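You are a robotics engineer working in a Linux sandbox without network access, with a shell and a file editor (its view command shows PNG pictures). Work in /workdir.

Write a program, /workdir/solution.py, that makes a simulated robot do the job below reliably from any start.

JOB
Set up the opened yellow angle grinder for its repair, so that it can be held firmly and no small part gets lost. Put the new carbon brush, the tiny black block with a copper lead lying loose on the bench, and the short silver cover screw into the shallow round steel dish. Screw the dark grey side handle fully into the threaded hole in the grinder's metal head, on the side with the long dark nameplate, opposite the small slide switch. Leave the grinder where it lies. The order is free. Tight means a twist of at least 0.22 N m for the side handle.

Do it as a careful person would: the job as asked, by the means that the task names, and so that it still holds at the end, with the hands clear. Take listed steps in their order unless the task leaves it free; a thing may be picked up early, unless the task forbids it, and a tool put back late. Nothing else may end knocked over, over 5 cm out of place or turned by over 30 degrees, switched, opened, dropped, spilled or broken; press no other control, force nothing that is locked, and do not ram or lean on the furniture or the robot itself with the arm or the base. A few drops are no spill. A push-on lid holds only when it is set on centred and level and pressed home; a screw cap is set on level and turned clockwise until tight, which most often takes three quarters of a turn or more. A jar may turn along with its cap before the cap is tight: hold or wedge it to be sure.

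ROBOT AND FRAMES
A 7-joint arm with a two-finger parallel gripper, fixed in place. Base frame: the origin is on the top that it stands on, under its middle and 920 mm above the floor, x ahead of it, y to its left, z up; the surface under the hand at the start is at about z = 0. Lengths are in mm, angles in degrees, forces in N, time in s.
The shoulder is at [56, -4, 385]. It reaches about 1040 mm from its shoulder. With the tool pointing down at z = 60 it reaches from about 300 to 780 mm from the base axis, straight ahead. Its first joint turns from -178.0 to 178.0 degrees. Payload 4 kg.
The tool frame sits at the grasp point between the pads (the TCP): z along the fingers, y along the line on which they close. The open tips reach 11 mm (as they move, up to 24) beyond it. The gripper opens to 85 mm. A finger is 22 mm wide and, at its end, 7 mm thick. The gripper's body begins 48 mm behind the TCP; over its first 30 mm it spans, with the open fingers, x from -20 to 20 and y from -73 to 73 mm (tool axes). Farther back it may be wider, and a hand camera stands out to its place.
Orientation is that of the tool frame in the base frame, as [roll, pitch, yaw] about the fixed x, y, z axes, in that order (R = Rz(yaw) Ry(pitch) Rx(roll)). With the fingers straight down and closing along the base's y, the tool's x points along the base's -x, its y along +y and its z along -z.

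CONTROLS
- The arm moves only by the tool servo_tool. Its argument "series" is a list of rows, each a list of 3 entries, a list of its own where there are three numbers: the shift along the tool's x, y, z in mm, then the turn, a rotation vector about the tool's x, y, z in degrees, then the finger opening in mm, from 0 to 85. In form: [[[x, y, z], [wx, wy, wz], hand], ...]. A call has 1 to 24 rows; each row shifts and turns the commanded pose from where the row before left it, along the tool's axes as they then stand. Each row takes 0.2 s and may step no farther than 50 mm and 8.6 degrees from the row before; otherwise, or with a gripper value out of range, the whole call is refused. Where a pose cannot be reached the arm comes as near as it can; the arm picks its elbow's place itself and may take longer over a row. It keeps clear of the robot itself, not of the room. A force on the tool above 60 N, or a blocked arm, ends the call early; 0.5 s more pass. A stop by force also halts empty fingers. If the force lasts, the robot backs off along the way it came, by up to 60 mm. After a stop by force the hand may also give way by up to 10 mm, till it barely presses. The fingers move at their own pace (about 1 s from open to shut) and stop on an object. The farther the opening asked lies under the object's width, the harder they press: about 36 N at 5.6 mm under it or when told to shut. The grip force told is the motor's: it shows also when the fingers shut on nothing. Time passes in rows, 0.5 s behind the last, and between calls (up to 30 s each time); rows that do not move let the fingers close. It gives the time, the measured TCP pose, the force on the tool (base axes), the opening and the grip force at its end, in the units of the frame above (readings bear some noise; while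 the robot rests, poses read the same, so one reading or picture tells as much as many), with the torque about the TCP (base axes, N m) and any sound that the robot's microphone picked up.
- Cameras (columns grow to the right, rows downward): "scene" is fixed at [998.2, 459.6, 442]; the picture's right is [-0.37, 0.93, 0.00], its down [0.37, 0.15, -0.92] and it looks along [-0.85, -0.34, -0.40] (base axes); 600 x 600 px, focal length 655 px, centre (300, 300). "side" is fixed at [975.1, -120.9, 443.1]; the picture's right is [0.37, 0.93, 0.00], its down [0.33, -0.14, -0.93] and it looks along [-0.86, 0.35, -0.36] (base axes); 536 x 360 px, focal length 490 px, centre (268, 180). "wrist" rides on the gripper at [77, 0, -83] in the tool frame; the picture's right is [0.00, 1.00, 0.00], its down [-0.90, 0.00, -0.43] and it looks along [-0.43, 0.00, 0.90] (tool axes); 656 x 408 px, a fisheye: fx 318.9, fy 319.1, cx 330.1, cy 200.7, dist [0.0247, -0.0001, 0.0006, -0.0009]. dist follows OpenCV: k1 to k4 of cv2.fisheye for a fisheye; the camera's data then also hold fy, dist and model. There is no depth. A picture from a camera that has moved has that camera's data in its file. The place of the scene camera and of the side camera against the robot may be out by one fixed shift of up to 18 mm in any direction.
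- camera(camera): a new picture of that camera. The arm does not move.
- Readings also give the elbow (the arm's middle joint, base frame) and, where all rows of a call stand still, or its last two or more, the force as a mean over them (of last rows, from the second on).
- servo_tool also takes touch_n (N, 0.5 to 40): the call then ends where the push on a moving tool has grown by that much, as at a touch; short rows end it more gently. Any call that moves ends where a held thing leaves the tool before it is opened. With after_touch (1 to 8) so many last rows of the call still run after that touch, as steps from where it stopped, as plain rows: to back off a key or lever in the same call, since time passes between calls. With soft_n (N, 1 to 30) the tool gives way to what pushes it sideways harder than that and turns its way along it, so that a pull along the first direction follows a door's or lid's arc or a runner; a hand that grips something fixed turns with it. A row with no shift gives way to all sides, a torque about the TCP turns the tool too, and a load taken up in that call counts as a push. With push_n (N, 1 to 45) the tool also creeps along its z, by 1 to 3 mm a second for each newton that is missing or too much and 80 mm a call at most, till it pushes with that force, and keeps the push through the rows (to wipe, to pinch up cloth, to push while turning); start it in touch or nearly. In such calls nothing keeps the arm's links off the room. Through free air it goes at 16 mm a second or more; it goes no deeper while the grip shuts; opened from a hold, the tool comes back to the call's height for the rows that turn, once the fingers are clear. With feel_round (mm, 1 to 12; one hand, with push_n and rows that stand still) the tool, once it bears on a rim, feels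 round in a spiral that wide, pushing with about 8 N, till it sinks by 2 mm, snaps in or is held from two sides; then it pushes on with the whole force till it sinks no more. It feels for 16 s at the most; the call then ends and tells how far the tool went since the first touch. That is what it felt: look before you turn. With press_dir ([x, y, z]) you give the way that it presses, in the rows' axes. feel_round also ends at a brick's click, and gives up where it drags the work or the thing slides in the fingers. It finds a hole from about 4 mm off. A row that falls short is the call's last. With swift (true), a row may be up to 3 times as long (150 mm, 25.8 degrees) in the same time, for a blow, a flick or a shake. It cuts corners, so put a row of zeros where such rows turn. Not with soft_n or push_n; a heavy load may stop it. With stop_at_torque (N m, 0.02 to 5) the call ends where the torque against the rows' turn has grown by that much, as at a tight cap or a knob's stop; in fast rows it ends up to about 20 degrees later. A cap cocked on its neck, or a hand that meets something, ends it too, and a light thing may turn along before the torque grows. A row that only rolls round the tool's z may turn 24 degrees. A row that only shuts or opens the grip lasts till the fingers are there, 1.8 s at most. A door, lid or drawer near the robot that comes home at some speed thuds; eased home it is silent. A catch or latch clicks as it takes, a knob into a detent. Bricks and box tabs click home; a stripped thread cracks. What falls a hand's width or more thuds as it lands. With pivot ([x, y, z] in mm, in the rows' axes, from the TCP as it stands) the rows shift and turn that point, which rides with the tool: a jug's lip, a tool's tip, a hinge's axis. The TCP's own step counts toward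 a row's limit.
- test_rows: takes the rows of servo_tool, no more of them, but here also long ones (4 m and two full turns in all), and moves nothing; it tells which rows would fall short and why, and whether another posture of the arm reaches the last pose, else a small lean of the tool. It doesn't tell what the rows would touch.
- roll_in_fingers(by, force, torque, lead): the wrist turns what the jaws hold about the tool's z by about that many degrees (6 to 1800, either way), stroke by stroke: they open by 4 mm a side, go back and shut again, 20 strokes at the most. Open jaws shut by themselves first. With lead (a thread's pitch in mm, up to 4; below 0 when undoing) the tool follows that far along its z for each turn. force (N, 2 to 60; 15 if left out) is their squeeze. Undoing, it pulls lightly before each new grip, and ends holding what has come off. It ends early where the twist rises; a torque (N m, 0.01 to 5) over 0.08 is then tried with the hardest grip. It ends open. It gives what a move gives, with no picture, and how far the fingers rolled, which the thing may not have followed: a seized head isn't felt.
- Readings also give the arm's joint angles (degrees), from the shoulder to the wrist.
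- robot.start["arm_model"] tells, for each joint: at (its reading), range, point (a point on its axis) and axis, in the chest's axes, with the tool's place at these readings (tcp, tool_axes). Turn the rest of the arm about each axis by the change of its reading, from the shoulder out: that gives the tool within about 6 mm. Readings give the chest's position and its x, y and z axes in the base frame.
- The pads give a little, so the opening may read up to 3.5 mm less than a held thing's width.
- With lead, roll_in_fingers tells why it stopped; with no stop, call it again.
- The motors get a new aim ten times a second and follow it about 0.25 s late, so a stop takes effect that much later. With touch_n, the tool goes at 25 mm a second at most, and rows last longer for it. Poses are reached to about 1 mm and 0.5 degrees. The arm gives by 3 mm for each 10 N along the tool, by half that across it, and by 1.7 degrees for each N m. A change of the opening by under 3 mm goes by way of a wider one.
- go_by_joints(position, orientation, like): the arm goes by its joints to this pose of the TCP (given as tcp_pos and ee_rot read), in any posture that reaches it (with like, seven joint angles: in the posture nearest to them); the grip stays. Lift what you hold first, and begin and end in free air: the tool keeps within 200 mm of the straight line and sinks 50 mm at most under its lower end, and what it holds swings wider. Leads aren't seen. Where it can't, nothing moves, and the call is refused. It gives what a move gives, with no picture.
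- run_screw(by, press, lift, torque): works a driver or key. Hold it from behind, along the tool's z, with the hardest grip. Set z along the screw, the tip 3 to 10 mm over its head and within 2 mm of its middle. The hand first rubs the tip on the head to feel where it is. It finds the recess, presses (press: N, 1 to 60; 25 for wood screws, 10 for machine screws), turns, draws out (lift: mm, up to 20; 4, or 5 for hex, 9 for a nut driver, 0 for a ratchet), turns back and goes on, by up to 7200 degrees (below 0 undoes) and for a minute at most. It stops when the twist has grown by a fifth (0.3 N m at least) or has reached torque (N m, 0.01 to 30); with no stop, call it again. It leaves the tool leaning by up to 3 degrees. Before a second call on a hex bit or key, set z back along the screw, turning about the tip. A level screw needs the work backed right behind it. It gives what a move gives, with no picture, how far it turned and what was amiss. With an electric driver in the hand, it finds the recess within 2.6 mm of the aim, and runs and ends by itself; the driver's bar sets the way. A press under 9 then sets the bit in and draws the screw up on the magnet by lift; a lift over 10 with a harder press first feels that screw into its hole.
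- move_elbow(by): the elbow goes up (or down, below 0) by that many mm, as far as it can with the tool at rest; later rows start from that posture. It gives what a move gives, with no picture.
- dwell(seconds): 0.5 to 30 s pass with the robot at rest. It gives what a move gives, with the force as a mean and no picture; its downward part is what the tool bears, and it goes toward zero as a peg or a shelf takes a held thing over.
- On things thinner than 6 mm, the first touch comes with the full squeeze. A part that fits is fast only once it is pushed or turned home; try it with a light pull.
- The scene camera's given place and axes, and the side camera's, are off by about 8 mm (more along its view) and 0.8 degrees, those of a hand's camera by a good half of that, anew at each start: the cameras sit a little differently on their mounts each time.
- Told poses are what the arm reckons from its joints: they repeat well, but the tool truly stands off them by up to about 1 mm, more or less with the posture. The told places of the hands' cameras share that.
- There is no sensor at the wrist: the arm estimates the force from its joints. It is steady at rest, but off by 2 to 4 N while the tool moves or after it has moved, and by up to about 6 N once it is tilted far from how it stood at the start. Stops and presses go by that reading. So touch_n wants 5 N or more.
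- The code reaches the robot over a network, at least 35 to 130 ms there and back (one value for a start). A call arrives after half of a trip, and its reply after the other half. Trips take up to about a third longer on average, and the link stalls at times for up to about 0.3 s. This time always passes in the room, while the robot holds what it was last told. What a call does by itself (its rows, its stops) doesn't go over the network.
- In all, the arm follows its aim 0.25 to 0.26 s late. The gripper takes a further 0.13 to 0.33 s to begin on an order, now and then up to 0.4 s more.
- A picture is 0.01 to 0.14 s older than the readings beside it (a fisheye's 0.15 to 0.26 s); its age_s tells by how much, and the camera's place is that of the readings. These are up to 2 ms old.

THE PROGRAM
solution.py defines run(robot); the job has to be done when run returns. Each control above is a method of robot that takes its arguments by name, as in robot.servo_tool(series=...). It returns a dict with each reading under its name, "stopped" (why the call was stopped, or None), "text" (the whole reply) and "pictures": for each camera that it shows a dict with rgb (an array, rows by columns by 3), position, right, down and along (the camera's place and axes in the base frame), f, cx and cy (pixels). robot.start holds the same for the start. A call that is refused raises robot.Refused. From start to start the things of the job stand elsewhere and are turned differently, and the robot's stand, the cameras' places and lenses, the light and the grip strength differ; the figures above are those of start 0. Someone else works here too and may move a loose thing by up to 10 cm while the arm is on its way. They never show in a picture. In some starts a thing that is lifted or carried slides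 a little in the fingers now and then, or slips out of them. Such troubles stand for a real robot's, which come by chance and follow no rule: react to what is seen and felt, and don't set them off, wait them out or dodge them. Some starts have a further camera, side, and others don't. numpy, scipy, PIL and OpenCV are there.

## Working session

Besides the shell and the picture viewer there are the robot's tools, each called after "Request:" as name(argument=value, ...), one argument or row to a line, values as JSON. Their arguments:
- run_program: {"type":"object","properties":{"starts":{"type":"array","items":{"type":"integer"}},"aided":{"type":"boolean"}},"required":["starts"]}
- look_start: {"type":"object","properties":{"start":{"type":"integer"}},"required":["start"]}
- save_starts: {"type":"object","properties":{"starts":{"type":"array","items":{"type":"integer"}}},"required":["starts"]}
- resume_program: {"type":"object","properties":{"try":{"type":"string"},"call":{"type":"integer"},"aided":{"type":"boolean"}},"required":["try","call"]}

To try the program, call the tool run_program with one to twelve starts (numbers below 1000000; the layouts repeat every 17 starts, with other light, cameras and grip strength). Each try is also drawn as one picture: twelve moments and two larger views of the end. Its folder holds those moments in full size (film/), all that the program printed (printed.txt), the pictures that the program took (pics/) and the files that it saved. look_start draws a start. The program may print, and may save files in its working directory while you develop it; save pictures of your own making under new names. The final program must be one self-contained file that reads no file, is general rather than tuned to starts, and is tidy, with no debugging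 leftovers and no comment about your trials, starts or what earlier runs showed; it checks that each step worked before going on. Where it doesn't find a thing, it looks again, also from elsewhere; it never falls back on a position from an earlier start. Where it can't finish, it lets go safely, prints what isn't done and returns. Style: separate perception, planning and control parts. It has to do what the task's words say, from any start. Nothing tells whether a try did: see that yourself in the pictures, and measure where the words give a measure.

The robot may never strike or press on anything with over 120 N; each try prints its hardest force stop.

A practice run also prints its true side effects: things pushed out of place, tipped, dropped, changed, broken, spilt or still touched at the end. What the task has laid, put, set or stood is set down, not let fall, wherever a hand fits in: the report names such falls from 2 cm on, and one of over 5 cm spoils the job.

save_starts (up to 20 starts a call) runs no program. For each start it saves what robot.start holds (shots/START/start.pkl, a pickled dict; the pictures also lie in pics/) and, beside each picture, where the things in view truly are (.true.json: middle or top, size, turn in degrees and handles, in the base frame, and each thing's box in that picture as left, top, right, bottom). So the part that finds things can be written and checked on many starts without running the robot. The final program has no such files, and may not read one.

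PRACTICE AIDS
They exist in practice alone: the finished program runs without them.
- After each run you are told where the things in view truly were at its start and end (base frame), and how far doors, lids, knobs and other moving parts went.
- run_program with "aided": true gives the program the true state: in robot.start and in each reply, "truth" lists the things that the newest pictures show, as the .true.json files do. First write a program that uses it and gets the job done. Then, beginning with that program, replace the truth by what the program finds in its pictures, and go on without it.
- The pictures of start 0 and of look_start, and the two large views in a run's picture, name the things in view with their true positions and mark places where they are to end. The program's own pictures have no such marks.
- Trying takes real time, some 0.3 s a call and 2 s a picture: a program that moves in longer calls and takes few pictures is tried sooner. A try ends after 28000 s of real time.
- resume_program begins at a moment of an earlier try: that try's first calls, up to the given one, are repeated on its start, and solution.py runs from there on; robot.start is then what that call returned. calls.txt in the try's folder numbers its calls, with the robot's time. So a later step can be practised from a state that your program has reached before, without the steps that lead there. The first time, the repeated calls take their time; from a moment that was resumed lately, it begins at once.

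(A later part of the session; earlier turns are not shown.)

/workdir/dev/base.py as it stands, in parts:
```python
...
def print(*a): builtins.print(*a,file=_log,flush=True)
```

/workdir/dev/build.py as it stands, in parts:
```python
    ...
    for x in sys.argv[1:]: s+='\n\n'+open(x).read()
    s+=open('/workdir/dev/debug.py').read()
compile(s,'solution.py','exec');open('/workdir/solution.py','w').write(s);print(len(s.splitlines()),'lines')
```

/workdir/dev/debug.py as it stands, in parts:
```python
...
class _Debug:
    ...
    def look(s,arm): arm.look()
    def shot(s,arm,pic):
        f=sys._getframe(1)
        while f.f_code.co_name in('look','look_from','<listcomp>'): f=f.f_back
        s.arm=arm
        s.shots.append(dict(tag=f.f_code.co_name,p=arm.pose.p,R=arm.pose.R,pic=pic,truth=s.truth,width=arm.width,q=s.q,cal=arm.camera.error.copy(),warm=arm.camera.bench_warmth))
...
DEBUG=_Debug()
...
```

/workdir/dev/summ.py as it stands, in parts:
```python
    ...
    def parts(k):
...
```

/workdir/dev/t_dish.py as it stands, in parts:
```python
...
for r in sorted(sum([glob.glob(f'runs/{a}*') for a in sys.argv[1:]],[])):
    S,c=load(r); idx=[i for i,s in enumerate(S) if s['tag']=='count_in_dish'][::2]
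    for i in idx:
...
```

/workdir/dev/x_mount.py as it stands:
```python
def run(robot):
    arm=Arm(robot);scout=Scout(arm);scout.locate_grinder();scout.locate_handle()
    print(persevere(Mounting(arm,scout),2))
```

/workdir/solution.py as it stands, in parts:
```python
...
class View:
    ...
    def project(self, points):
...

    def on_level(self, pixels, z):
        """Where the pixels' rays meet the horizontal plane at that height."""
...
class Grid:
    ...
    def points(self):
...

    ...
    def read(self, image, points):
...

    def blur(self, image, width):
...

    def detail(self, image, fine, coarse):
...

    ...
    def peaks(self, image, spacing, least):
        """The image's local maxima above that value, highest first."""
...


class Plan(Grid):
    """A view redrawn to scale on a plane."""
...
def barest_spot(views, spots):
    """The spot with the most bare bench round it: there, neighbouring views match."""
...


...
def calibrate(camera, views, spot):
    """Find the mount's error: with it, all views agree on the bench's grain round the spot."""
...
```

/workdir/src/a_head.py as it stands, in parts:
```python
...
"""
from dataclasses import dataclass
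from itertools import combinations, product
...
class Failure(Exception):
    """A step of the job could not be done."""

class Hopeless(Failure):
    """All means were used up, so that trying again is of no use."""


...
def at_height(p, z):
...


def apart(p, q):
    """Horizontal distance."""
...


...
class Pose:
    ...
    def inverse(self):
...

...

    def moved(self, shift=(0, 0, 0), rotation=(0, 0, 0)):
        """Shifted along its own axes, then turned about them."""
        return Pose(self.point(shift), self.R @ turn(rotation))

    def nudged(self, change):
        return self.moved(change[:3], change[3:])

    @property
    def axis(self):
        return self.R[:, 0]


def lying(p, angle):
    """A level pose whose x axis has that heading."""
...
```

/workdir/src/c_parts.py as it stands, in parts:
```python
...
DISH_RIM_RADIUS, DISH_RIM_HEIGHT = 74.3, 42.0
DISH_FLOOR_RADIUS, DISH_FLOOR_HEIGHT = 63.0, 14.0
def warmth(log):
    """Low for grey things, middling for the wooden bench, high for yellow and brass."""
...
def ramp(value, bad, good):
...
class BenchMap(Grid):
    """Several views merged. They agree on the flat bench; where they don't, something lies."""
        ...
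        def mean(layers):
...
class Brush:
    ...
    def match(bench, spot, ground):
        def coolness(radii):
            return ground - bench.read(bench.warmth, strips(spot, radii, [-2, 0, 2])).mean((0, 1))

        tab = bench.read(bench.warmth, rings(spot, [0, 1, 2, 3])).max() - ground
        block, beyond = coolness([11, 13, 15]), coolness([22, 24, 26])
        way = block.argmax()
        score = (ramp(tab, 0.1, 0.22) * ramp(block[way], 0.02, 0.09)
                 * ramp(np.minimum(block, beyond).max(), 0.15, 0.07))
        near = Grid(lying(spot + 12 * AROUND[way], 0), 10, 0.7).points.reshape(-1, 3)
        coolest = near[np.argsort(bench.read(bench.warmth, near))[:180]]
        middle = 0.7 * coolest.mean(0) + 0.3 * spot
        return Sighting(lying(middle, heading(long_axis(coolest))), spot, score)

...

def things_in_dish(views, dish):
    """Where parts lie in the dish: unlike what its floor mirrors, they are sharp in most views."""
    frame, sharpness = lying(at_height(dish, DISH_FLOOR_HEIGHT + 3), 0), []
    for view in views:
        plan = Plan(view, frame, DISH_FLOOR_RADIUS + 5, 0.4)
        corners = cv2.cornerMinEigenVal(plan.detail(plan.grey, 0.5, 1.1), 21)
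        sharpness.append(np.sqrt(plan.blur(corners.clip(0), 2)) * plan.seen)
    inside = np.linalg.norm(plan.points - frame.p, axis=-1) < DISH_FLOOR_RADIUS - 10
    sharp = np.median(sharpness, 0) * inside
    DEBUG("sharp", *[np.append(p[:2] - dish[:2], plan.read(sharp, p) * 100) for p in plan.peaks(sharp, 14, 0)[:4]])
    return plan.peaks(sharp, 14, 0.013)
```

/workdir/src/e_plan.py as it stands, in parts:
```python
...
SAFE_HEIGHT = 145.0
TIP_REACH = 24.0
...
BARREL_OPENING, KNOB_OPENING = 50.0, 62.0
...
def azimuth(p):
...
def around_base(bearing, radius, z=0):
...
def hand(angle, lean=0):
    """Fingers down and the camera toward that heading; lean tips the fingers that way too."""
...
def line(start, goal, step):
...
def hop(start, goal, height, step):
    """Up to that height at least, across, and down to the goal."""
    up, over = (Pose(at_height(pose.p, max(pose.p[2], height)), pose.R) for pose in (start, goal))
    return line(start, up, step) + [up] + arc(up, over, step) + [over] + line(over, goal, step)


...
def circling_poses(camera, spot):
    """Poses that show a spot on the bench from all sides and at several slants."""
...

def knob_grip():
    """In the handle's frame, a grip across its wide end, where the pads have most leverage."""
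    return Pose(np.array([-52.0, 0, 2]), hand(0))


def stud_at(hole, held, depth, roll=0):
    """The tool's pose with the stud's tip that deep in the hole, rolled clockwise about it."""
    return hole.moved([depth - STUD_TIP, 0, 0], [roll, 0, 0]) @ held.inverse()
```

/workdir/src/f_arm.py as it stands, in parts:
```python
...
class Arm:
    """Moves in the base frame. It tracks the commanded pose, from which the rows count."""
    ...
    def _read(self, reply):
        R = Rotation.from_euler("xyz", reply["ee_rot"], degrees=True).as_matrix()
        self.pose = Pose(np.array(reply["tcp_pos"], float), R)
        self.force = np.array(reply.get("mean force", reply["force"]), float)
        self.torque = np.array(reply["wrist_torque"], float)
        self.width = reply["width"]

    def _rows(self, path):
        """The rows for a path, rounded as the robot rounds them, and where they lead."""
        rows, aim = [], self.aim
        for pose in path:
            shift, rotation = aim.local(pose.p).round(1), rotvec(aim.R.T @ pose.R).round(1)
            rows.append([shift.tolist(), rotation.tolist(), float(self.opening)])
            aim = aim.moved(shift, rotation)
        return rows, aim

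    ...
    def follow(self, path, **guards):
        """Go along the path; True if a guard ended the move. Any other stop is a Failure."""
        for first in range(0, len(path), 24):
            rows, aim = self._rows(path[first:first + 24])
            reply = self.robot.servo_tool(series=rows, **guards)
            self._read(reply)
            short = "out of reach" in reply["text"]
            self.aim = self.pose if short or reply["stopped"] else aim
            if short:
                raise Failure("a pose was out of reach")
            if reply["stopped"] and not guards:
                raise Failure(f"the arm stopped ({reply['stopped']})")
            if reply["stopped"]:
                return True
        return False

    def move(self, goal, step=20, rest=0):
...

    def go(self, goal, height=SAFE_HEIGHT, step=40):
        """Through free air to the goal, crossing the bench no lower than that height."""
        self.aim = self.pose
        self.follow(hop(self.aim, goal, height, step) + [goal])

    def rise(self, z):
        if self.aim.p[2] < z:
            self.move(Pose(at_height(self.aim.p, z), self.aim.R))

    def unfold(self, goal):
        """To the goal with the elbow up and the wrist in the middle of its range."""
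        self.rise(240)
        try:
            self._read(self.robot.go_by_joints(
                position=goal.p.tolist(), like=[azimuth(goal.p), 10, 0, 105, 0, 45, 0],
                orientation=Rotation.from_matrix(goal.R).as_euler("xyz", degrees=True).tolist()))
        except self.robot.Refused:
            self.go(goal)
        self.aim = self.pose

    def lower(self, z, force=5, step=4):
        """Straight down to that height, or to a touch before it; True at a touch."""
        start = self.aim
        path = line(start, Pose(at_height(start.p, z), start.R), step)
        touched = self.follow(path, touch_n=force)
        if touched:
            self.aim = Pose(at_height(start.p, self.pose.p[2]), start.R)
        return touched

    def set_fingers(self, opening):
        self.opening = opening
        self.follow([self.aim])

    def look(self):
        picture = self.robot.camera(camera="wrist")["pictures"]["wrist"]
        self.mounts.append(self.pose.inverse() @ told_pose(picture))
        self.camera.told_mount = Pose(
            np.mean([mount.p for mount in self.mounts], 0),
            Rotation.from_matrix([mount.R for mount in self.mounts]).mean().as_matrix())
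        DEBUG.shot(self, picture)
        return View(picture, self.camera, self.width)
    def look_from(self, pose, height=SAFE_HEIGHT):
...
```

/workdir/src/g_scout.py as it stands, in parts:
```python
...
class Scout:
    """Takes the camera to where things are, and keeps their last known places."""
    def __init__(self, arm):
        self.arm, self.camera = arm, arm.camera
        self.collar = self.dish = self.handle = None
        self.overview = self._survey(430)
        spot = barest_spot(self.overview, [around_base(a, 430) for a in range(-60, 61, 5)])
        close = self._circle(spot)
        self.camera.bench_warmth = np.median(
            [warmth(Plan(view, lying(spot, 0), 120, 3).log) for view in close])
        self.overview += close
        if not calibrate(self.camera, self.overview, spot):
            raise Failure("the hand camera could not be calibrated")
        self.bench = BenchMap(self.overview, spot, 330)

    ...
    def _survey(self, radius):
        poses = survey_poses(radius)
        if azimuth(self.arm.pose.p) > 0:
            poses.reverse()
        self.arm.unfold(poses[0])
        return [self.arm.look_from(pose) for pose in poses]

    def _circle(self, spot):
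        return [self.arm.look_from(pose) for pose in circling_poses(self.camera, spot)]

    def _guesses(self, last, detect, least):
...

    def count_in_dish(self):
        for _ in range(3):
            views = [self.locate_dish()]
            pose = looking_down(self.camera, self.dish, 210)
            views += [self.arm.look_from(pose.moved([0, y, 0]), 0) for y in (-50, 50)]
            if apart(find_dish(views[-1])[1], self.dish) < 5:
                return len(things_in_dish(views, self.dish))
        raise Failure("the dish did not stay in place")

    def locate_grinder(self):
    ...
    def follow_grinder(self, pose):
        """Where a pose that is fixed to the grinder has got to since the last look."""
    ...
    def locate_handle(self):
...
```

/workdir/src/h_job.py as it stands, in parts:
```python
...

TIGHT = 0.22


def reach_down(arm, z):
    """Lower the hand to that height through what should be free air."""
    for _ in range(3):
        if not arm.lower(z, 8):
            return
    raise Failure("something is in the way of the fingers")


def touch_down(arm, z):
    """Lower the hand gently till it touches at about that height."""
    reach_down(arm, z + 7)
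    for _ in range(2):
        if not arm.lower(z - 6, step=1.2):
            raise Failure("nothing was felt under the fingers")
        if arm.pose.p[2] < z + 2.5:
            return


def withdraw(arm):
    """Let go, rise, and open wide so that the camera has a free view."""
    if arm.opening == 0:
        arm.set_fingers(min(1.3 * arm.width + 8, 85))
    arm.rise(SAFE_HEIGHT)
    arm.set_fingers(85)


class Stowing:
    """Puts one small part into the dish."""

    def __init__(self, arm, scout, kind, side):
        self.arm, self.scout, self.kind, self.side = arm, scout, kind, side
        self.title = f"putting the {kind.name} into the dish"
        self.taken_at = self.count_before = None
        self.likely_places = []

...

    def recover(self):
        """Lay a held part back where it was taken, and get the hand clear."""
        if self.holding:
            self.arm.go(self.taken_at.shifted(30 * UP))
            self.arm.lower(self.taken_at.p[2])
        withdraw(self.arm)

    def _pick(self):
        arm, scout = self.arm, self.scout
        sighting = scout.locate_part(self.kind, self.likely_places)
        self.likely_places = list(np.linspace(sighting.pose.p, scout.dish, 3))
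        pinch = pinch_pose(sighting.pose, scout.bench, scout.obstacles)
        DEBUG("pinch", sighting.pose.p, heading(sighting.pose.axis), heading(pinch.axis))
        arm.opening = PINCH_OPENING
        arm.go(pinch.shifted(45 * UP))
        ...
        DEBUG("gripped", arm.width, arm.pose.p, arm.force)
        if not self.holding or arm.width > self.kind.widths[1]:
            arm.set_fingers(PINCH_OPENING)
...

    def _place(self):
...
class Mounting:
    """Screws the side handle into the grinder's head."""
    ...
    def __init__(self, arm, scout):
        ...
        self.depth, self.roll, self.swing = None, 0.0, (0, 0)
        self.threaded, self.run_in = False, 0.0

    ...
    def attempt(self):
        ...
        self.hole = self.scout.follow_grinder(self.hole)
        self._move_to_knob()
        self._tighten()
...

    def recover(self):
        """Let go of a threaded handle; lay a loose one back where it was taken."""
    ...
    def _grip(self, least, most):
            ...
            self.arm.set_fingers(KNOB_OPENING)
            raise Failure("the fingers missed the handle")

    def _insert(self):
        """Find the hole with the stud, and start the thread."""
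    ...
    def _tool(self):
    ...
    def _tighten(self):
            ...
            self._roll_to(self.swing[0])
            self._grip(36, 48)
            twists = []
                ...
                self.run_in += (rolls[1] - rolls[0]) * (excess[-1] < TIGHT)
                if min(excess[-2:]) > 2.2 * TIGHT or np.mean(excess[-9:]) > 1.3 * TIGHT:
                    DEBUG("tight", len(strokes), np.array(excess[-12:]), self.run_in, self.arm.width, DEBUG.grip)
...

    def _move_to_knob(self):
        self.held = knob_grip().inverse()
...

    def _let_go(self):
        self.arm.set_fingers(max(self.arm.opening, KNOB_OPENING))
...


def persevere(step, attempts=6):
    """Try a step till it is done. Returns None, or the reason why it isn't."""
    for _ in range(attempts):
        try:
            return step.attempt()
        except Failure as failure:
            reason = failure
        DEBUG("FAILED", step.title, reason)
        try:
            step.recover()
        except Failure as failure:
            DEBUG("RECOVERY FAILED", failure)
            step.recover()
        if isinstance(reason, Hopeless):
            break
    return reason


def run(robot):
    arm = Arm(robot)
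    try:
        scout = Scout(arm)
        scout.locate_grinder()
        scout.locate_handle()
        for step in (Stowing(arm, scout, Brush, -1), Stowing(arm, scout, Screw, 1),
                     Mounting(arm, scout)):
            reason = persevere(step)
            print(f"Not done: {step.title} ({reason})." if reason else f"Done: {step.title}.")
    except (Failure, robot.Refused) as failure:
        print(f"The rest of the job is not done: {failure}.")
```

View /workdir/dev/m.png

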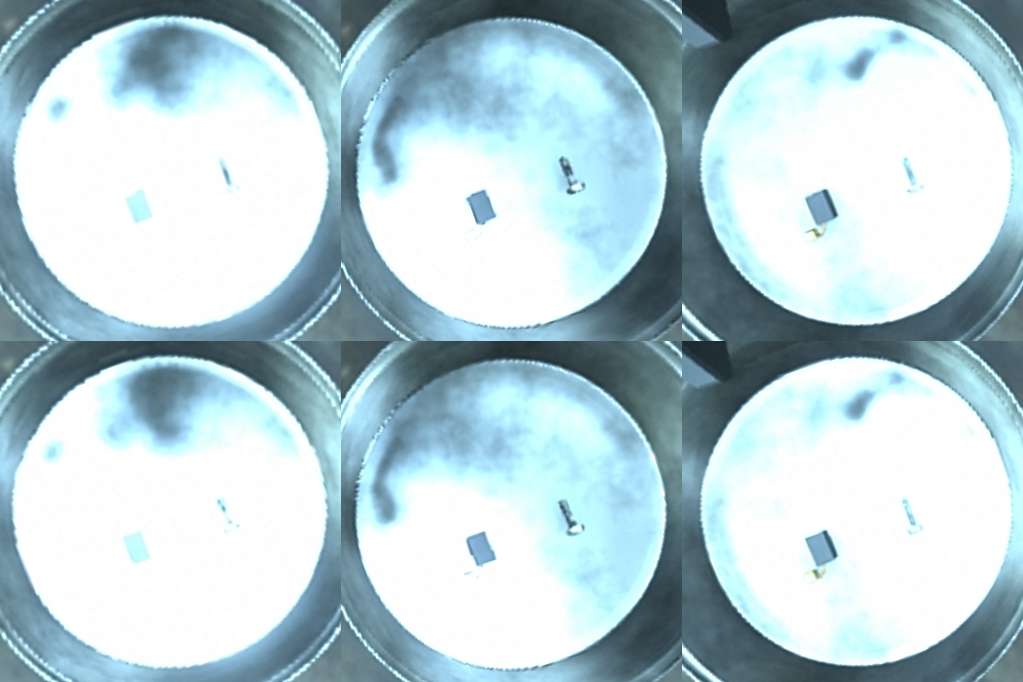

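```bash
cd /workdir
python3 - <<'E'
s=open('src/c_parts.py').read()
a=s.index("def things_in_dish")
s=s[:a]+'''def things_in_dish(views, dish):
    """Where parts lie, from the dish's centre: unlike what its floor mirrors, they look sharp."""
    frame, sharp = lying(at_height(dish, DISH_FLOOR_HEIGHT + 3), 0), 0
    for view in views:
        plan = Plan(view, frame, DISH_FLOOR_RADIUS + 5, 0.4)
        at_rim = view.on_level(view.project(plan.points), DISH_RIM_HEIGHT)
        inside = ((apart(plan.points.T, dish) < DISH_FLOOR_RADIUS - 10)
                  & (apart(at_rim.T, dish) < DISH_RIM_RADIUS - 14)).T
        corners = cv2.cornerMinEigenVal(plan.detail(plan.grey, 0.5, 1.1), 21)
        sharp = np.maximum(sharp, np.sqrt(plan.blur(corners.clip(0), 2)) * (plan.seen & inside))
    DEBUG("sharp", *[np.append(p[:2] - dish[:2], plan.read(sharp, p) * 100) for p in plan.peaks(sharp, 14, 0)[:4]])
    return plan.peaks(sharp, 14, 0.023) - frame.p
'''
s=s.replace("ramp(tab, 0.1, 0.22)","ramp(tab, 0.07, 0.17)")
open('src/c_parts.py','w').write(s)

s=open('src/a_head.py').read()
s=s.replace('''class Hopeless''','''class OutOfReach(Failure):
    """The arm fell short of a pose."""


class Hopeless''')
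open('src/a_head.py','w').write(s)

s=open('src/e_plan.py').read()
a=s.index("def knob_grip");b=s.index("def stud_at")
s=s[:a]+'''def turning_grip(squeeze):
    """In the handle's frame: the barrel, or for a weak grip the knob, which gives more leverage."""
    along, lean = (-5.0, 6) if squeeze > 32 else (-52.0, 0)
    return Pose(np.array([along, 0, 3]), hand(0, lean))


'''+s[b:]
open('src/e_plan.py','w').write(s)

s=open('src/f_arm.py').read()
s=s.replace('''        self.width = reply["width"]''','''        self.width, self.squeeze = reply["width"], reply["grasp_force"]''')
s=s.replace('raise Failure("a pose was out of reach")','raise OutOfReach("a pose was out of reach")')
a=s.index("    def go(");b=s.index("    def set_fingers")
s=s[:a]+'''    def go(self, goal, height=SAFE_HEIGHT, step=40):
        """Across the bench no lower than that height, and warily down to the goal."""
        self.aim, over = self.pose, raised(goal, height)
        try:
            self.follow(hop(self.aim, over, height, step) + [over])
        except OutOfReach:
            self.unfold(raised(goal, 240))
            self.follow(hop(self.aim, over, height, step) + [over])
        self.reach_down(goal.p[2])

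    def unfold(self, goal):
        """If it can, go to the goal with the elbow up and the wrist in the middle of its range."""
        with suppress(OutOfReach):
            self.rise(240)
        with suppress(self.robot.Refused):
            self._read(self.robot.go_by_joints(
                position=goal.p.tolist(), like=[azimuth(goal.p), 10, 0, 105, 0, 45, 0],
                orientation=Rotation.from_matrix(goal.R).as_euler("xyz", degrees=True).tolist()))
        self.aim = self.pose

    def rise(self, z):
        if self.aim.p[2] < z:
            self.move(raised(self.aim, z))

    def lower(self, z, force=5, step=4):
        """Straight down to that height, or to a touch before it; True at a touch."""
        start, goal = self.aim, Pose(at_height(self.aim.p, z), self.aim.R)
        touched = self.follow(line(start, goal, step) + [goal], touch_n=force)
        if touched:
            self.aim = Pose(at_height(start.p, self.pose.p[2]), start.R)
        return touched

    def reach_down(self, z):
        """Down to that height through what should be free air; a stray force reading is passed."""
        while self.aim.p[2] > z + 0.5:
            before = self.pose.p[2]
            if self.lower(z, 9) and before - self.pose.p[2] < 2:
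                raise Failure("something is in the way of the hand")

    def touch_down(self, z):
        """Gently down, till the hand touches at about that height."""
        self.reach_down(z + 7)
        for _ in range(2):
            if not self.lower(z - 6, step=1.2):
                raise Failure("nothing was felt under the fingers")
            if self.pose.p[2] < z + 2.5:
                return

    def withdraw(self):
        """Let go, rise, and open wide so that the camera has a free view."""
        if self.opening == 0:
            self.set_fingers(min(1.3 * self.width + 8, 85))
        self.rise(SAFE_HEIGHT)
        self.set_fingers(85)

'''+s[b:]
s=s.replace('''    def _rows(self''','''    @property
    def holding(self):
        return self.opening == 0 and self.width > 1.5

    def _rows(self''')
open('src/f_arm.py','w').write(s)

s=open('src/a_head.py').read()
s=s.replace("from dataclasses","from contextlib import suppress\nfrom dataclasses")
s=s.rstrip('\n')+'''


def raised(pose, z):
    """The pose, lifted to that height if it is lower."""
    return Pose(at_height(pose.p, max(pose.p[2], z)), pose.R)
'''
open('src/a_head.py','w').write(s)
s=open('src/e_plan.py').read()
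s=s.replace("up, over = (Pose(at_height(pose.p, max(pose.p[2], height)), pose.R) for pose in (start, goal))","up, over = raised(start, height), raised(goal, height)")
open('src/e_plan.py','w').write(s)

s=open('src/g_scout.py').read()
a=s.index("        self.overview = self._survey(430)");b=s.index("    @property")
s=s[:a]+'''        self.overview = self.bench = None

    def get_bearings(self):
        """Look over the bench, calibrate the camera on it, and find the tall things."""
        for radius in (430, 500):
            views = self._survey(radius)
            spot = barest_spot(views, [around_base(a, radius) for a in range(-60, 61, 5)])
            close = self._circle(spot)
            if len(close) > 2 and calibrate(self.camera, views + close, spot):
                break
            self.camera.error = np.zeros(6)
        else:
            raise Hopeless("the hand camera could not be calibrated")
        self.camera.bench_warmth = np.median(
            [warmth(Plan(view, lying(spot, 0), 120, 3).log) for view in close])
        self.overview = views + close
        self.bench = BenchMap(self.overview, spot, 330)
        self.locate_grinder()
        with suppress(Hopeless):
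            self.locate_handle()

'''+s[b:]
s=s.replace('''        return [self.arm.look_from(pose) for pose in poses]

    def _circle(self, spot):
        return [self.arm.look_from(pose) for pose in circling_poses(self.camera, spot)]
''','''        return self._tour(poses)

    def _circle(self, spot):
        return self._tour(circling_poses(self.camera, spot))

    def _tour(self, poses):
        views = []
        for pose in poses:
            with suppress(OutOfReach):
                views.append(self.arm.look_from(pose))
        return views
''')
s=s.replace("def count_in_dish","def look_into_dish").replace("return len(things_in_dish(views, self.dish))","return things_in_dish(views, self.dish)")
open('src/g_scout.py','w').write(s)

s=open('src/h_job.py').read()
a=s.index("def reach_down");b=s.index("class Stowing")
s=s[:a]+s[b:]
a=s.index("        self.taken_at = self.count_before");b=s.index("    def recover")
s=s[:a]+'''        self.taken_at = self.there_before = None
        self.likely_places = []

    def attempt(self):
        if not self._has_arrived():
            self._pick()
            self._place()
            if not self._has_arrived():
                raise Failure("it is not seen in the dish")

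'''+s[b:]
s=s.replace('''    def _pick(self):
        arm, scout = self.arm, self.scout
        sighting''','''    def _has_arrived(self):
        """Whether the dish holds something that it didn't hold at the first look."""
        things = self.scout.look_into_dish()
        if self.there_before is None:
            self.there_before = things
        return any(all(apart(thing, old) > 22 for old in self.there_before) for thing in things)

    def _pick(self):
        arm, scout = self.arm, self.scout
        sighting''')
s=s.replace("if not self.holding or arm.width > self.kind.widths[1]:","if not self.kind.widths[0] < arm.width < self.kind.widths[1]:")
s=s.replace('''    @property
    def holding(self):
        return self.arm.opening == 0 and self.arm.width > 5

''','')
s=s.replace("self.holding","self.arm.holding").replace("withdraw(self.arm)","self.arm.withdraw()").replace("withdraw(arm)","arm.withdraw()")
s=s.replace("touch_down(arm, ","arm.touch_down(").replace("reach_down(arm, ","arm.reach_down(")
a=s.index("    def _move_to_knob");b=s.index("    def _let_go")
s=s[:a]+'''    def _straddle_handle(self):
        """Set the open fingers round the threaded handle, wherever the grinder lies by now."""
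        self.hole = self.scout.follow_grinder(self.hole)
        self.held = turning_grip(self.squeeze).inverse()
        self.arm.opening = KNOB_OPENING
        self.arm.go(self._tool())

'''+s[b:]
s=s.replace("self._move_to_knob()","self._straddle_handle()").replace("self._grip(36, 48)","self._grip(25, 48)")
s=s.replace('''            raise Failure("the fingers missed the handle")
''','''            raise Failure("the fingers missed the handle")
        self.squeeze = self.arm.squeeze
''').replace("self.threaded, self.run_in = False, 0.0","self.threaded, self.run_in, self.squeeze = False, 0.0, 0.0")
s=s.replace('''                if min(excess[-2:]) > 2.2 * TIGHT or np.mean(excess[-9:]) > 1.3 * TIGHT:''','''                if is_tight(excess):''')
s=s.replace('''TIGHT = 0.22

''','''TIGHT = 0.22


def is_tight(twists):
    """Whether the last readings are surely above a tight twist: the fewer, the higher."""
    return any(np.mean(twists[-count:]) > factor * TIGHT
               for count, factor in ((1, 3.5), (2, 2.3), (9, 1.3)))

''')
a=s.index("def persevere")
s=s[:a]+'''def persevere(step, attempts=6):
    """Try a step till it is done. Returns None, or the reason why it isn't."""
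    for _ in range(attempts):
        try:
            return step.attempt()
        except Failure as failure:
            reason = failure
        DEBUG("FAILED", step.title, reason)
        try:
            step.recover()
        except Failure:
            DEBUG("RECOVERY FAILED")
            step.recover()
        if isinstance(reason, Hopeless):
            break
    return reason


def stand_clear(arm):
    """Set down whatever is still held, if there is something under it, and lift the hand."""
    with suppress(Failure, arm.robot.Refused):
        if not arm.holding or arm.lower(TIP_REACH - 6):
            arm.withdraw()
            arm.rise(250)


def run(robot):
    arm = Arm(robot)
    scout = Scout(arm)
    steps = [Stowing(arm, scout, Brush, -1), Stowing(arm, scout, Screw, 1), Mounting(arm, scout)]
    try:
        scout.get_bearings()
        while steps:
            reason, title = persevere(steps[0]), steps.pop(0).title
            print(f"Not done: {title} ({reason})." if reason else f"Done: {title}.")
        if len(scout.look_into_dish()) < 2:
            print("Not done: at the last look, the dish does not show both small parts.")
    except (Failure, robot.Refused) as failure:
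        for title in [step.title for step in steps] or ["the last look into the dish"]:
            print(f"Not done: {title} ({failure}).")
    finally:
        stand_clear(arm)
'''
open('src/h_job.py','w').write(s)
s=open('dev/debug.py').read().replace("'look_from','<listcomp>'","'look_from','<listcomp>','_tour'");open('dev/debug.py','w').write(s)
E
sed -i "s/s\['tag'\]=='count_in_dish'/s['tag'] in('count_in_dish','look_into_dish')/" dev/t_dish.py; sed -i 's/scout=Scout(arm);scout.locate_grinder();scout.locate_handle()/scout=Scout(arm);scout.get_bearings()/' dev/x_mount.py; python3 dev/build.py; python3 -m pyflakes solution.py 2>&1 | head
```

```text
1520 lines
python3.13: No module named pyflakes
```

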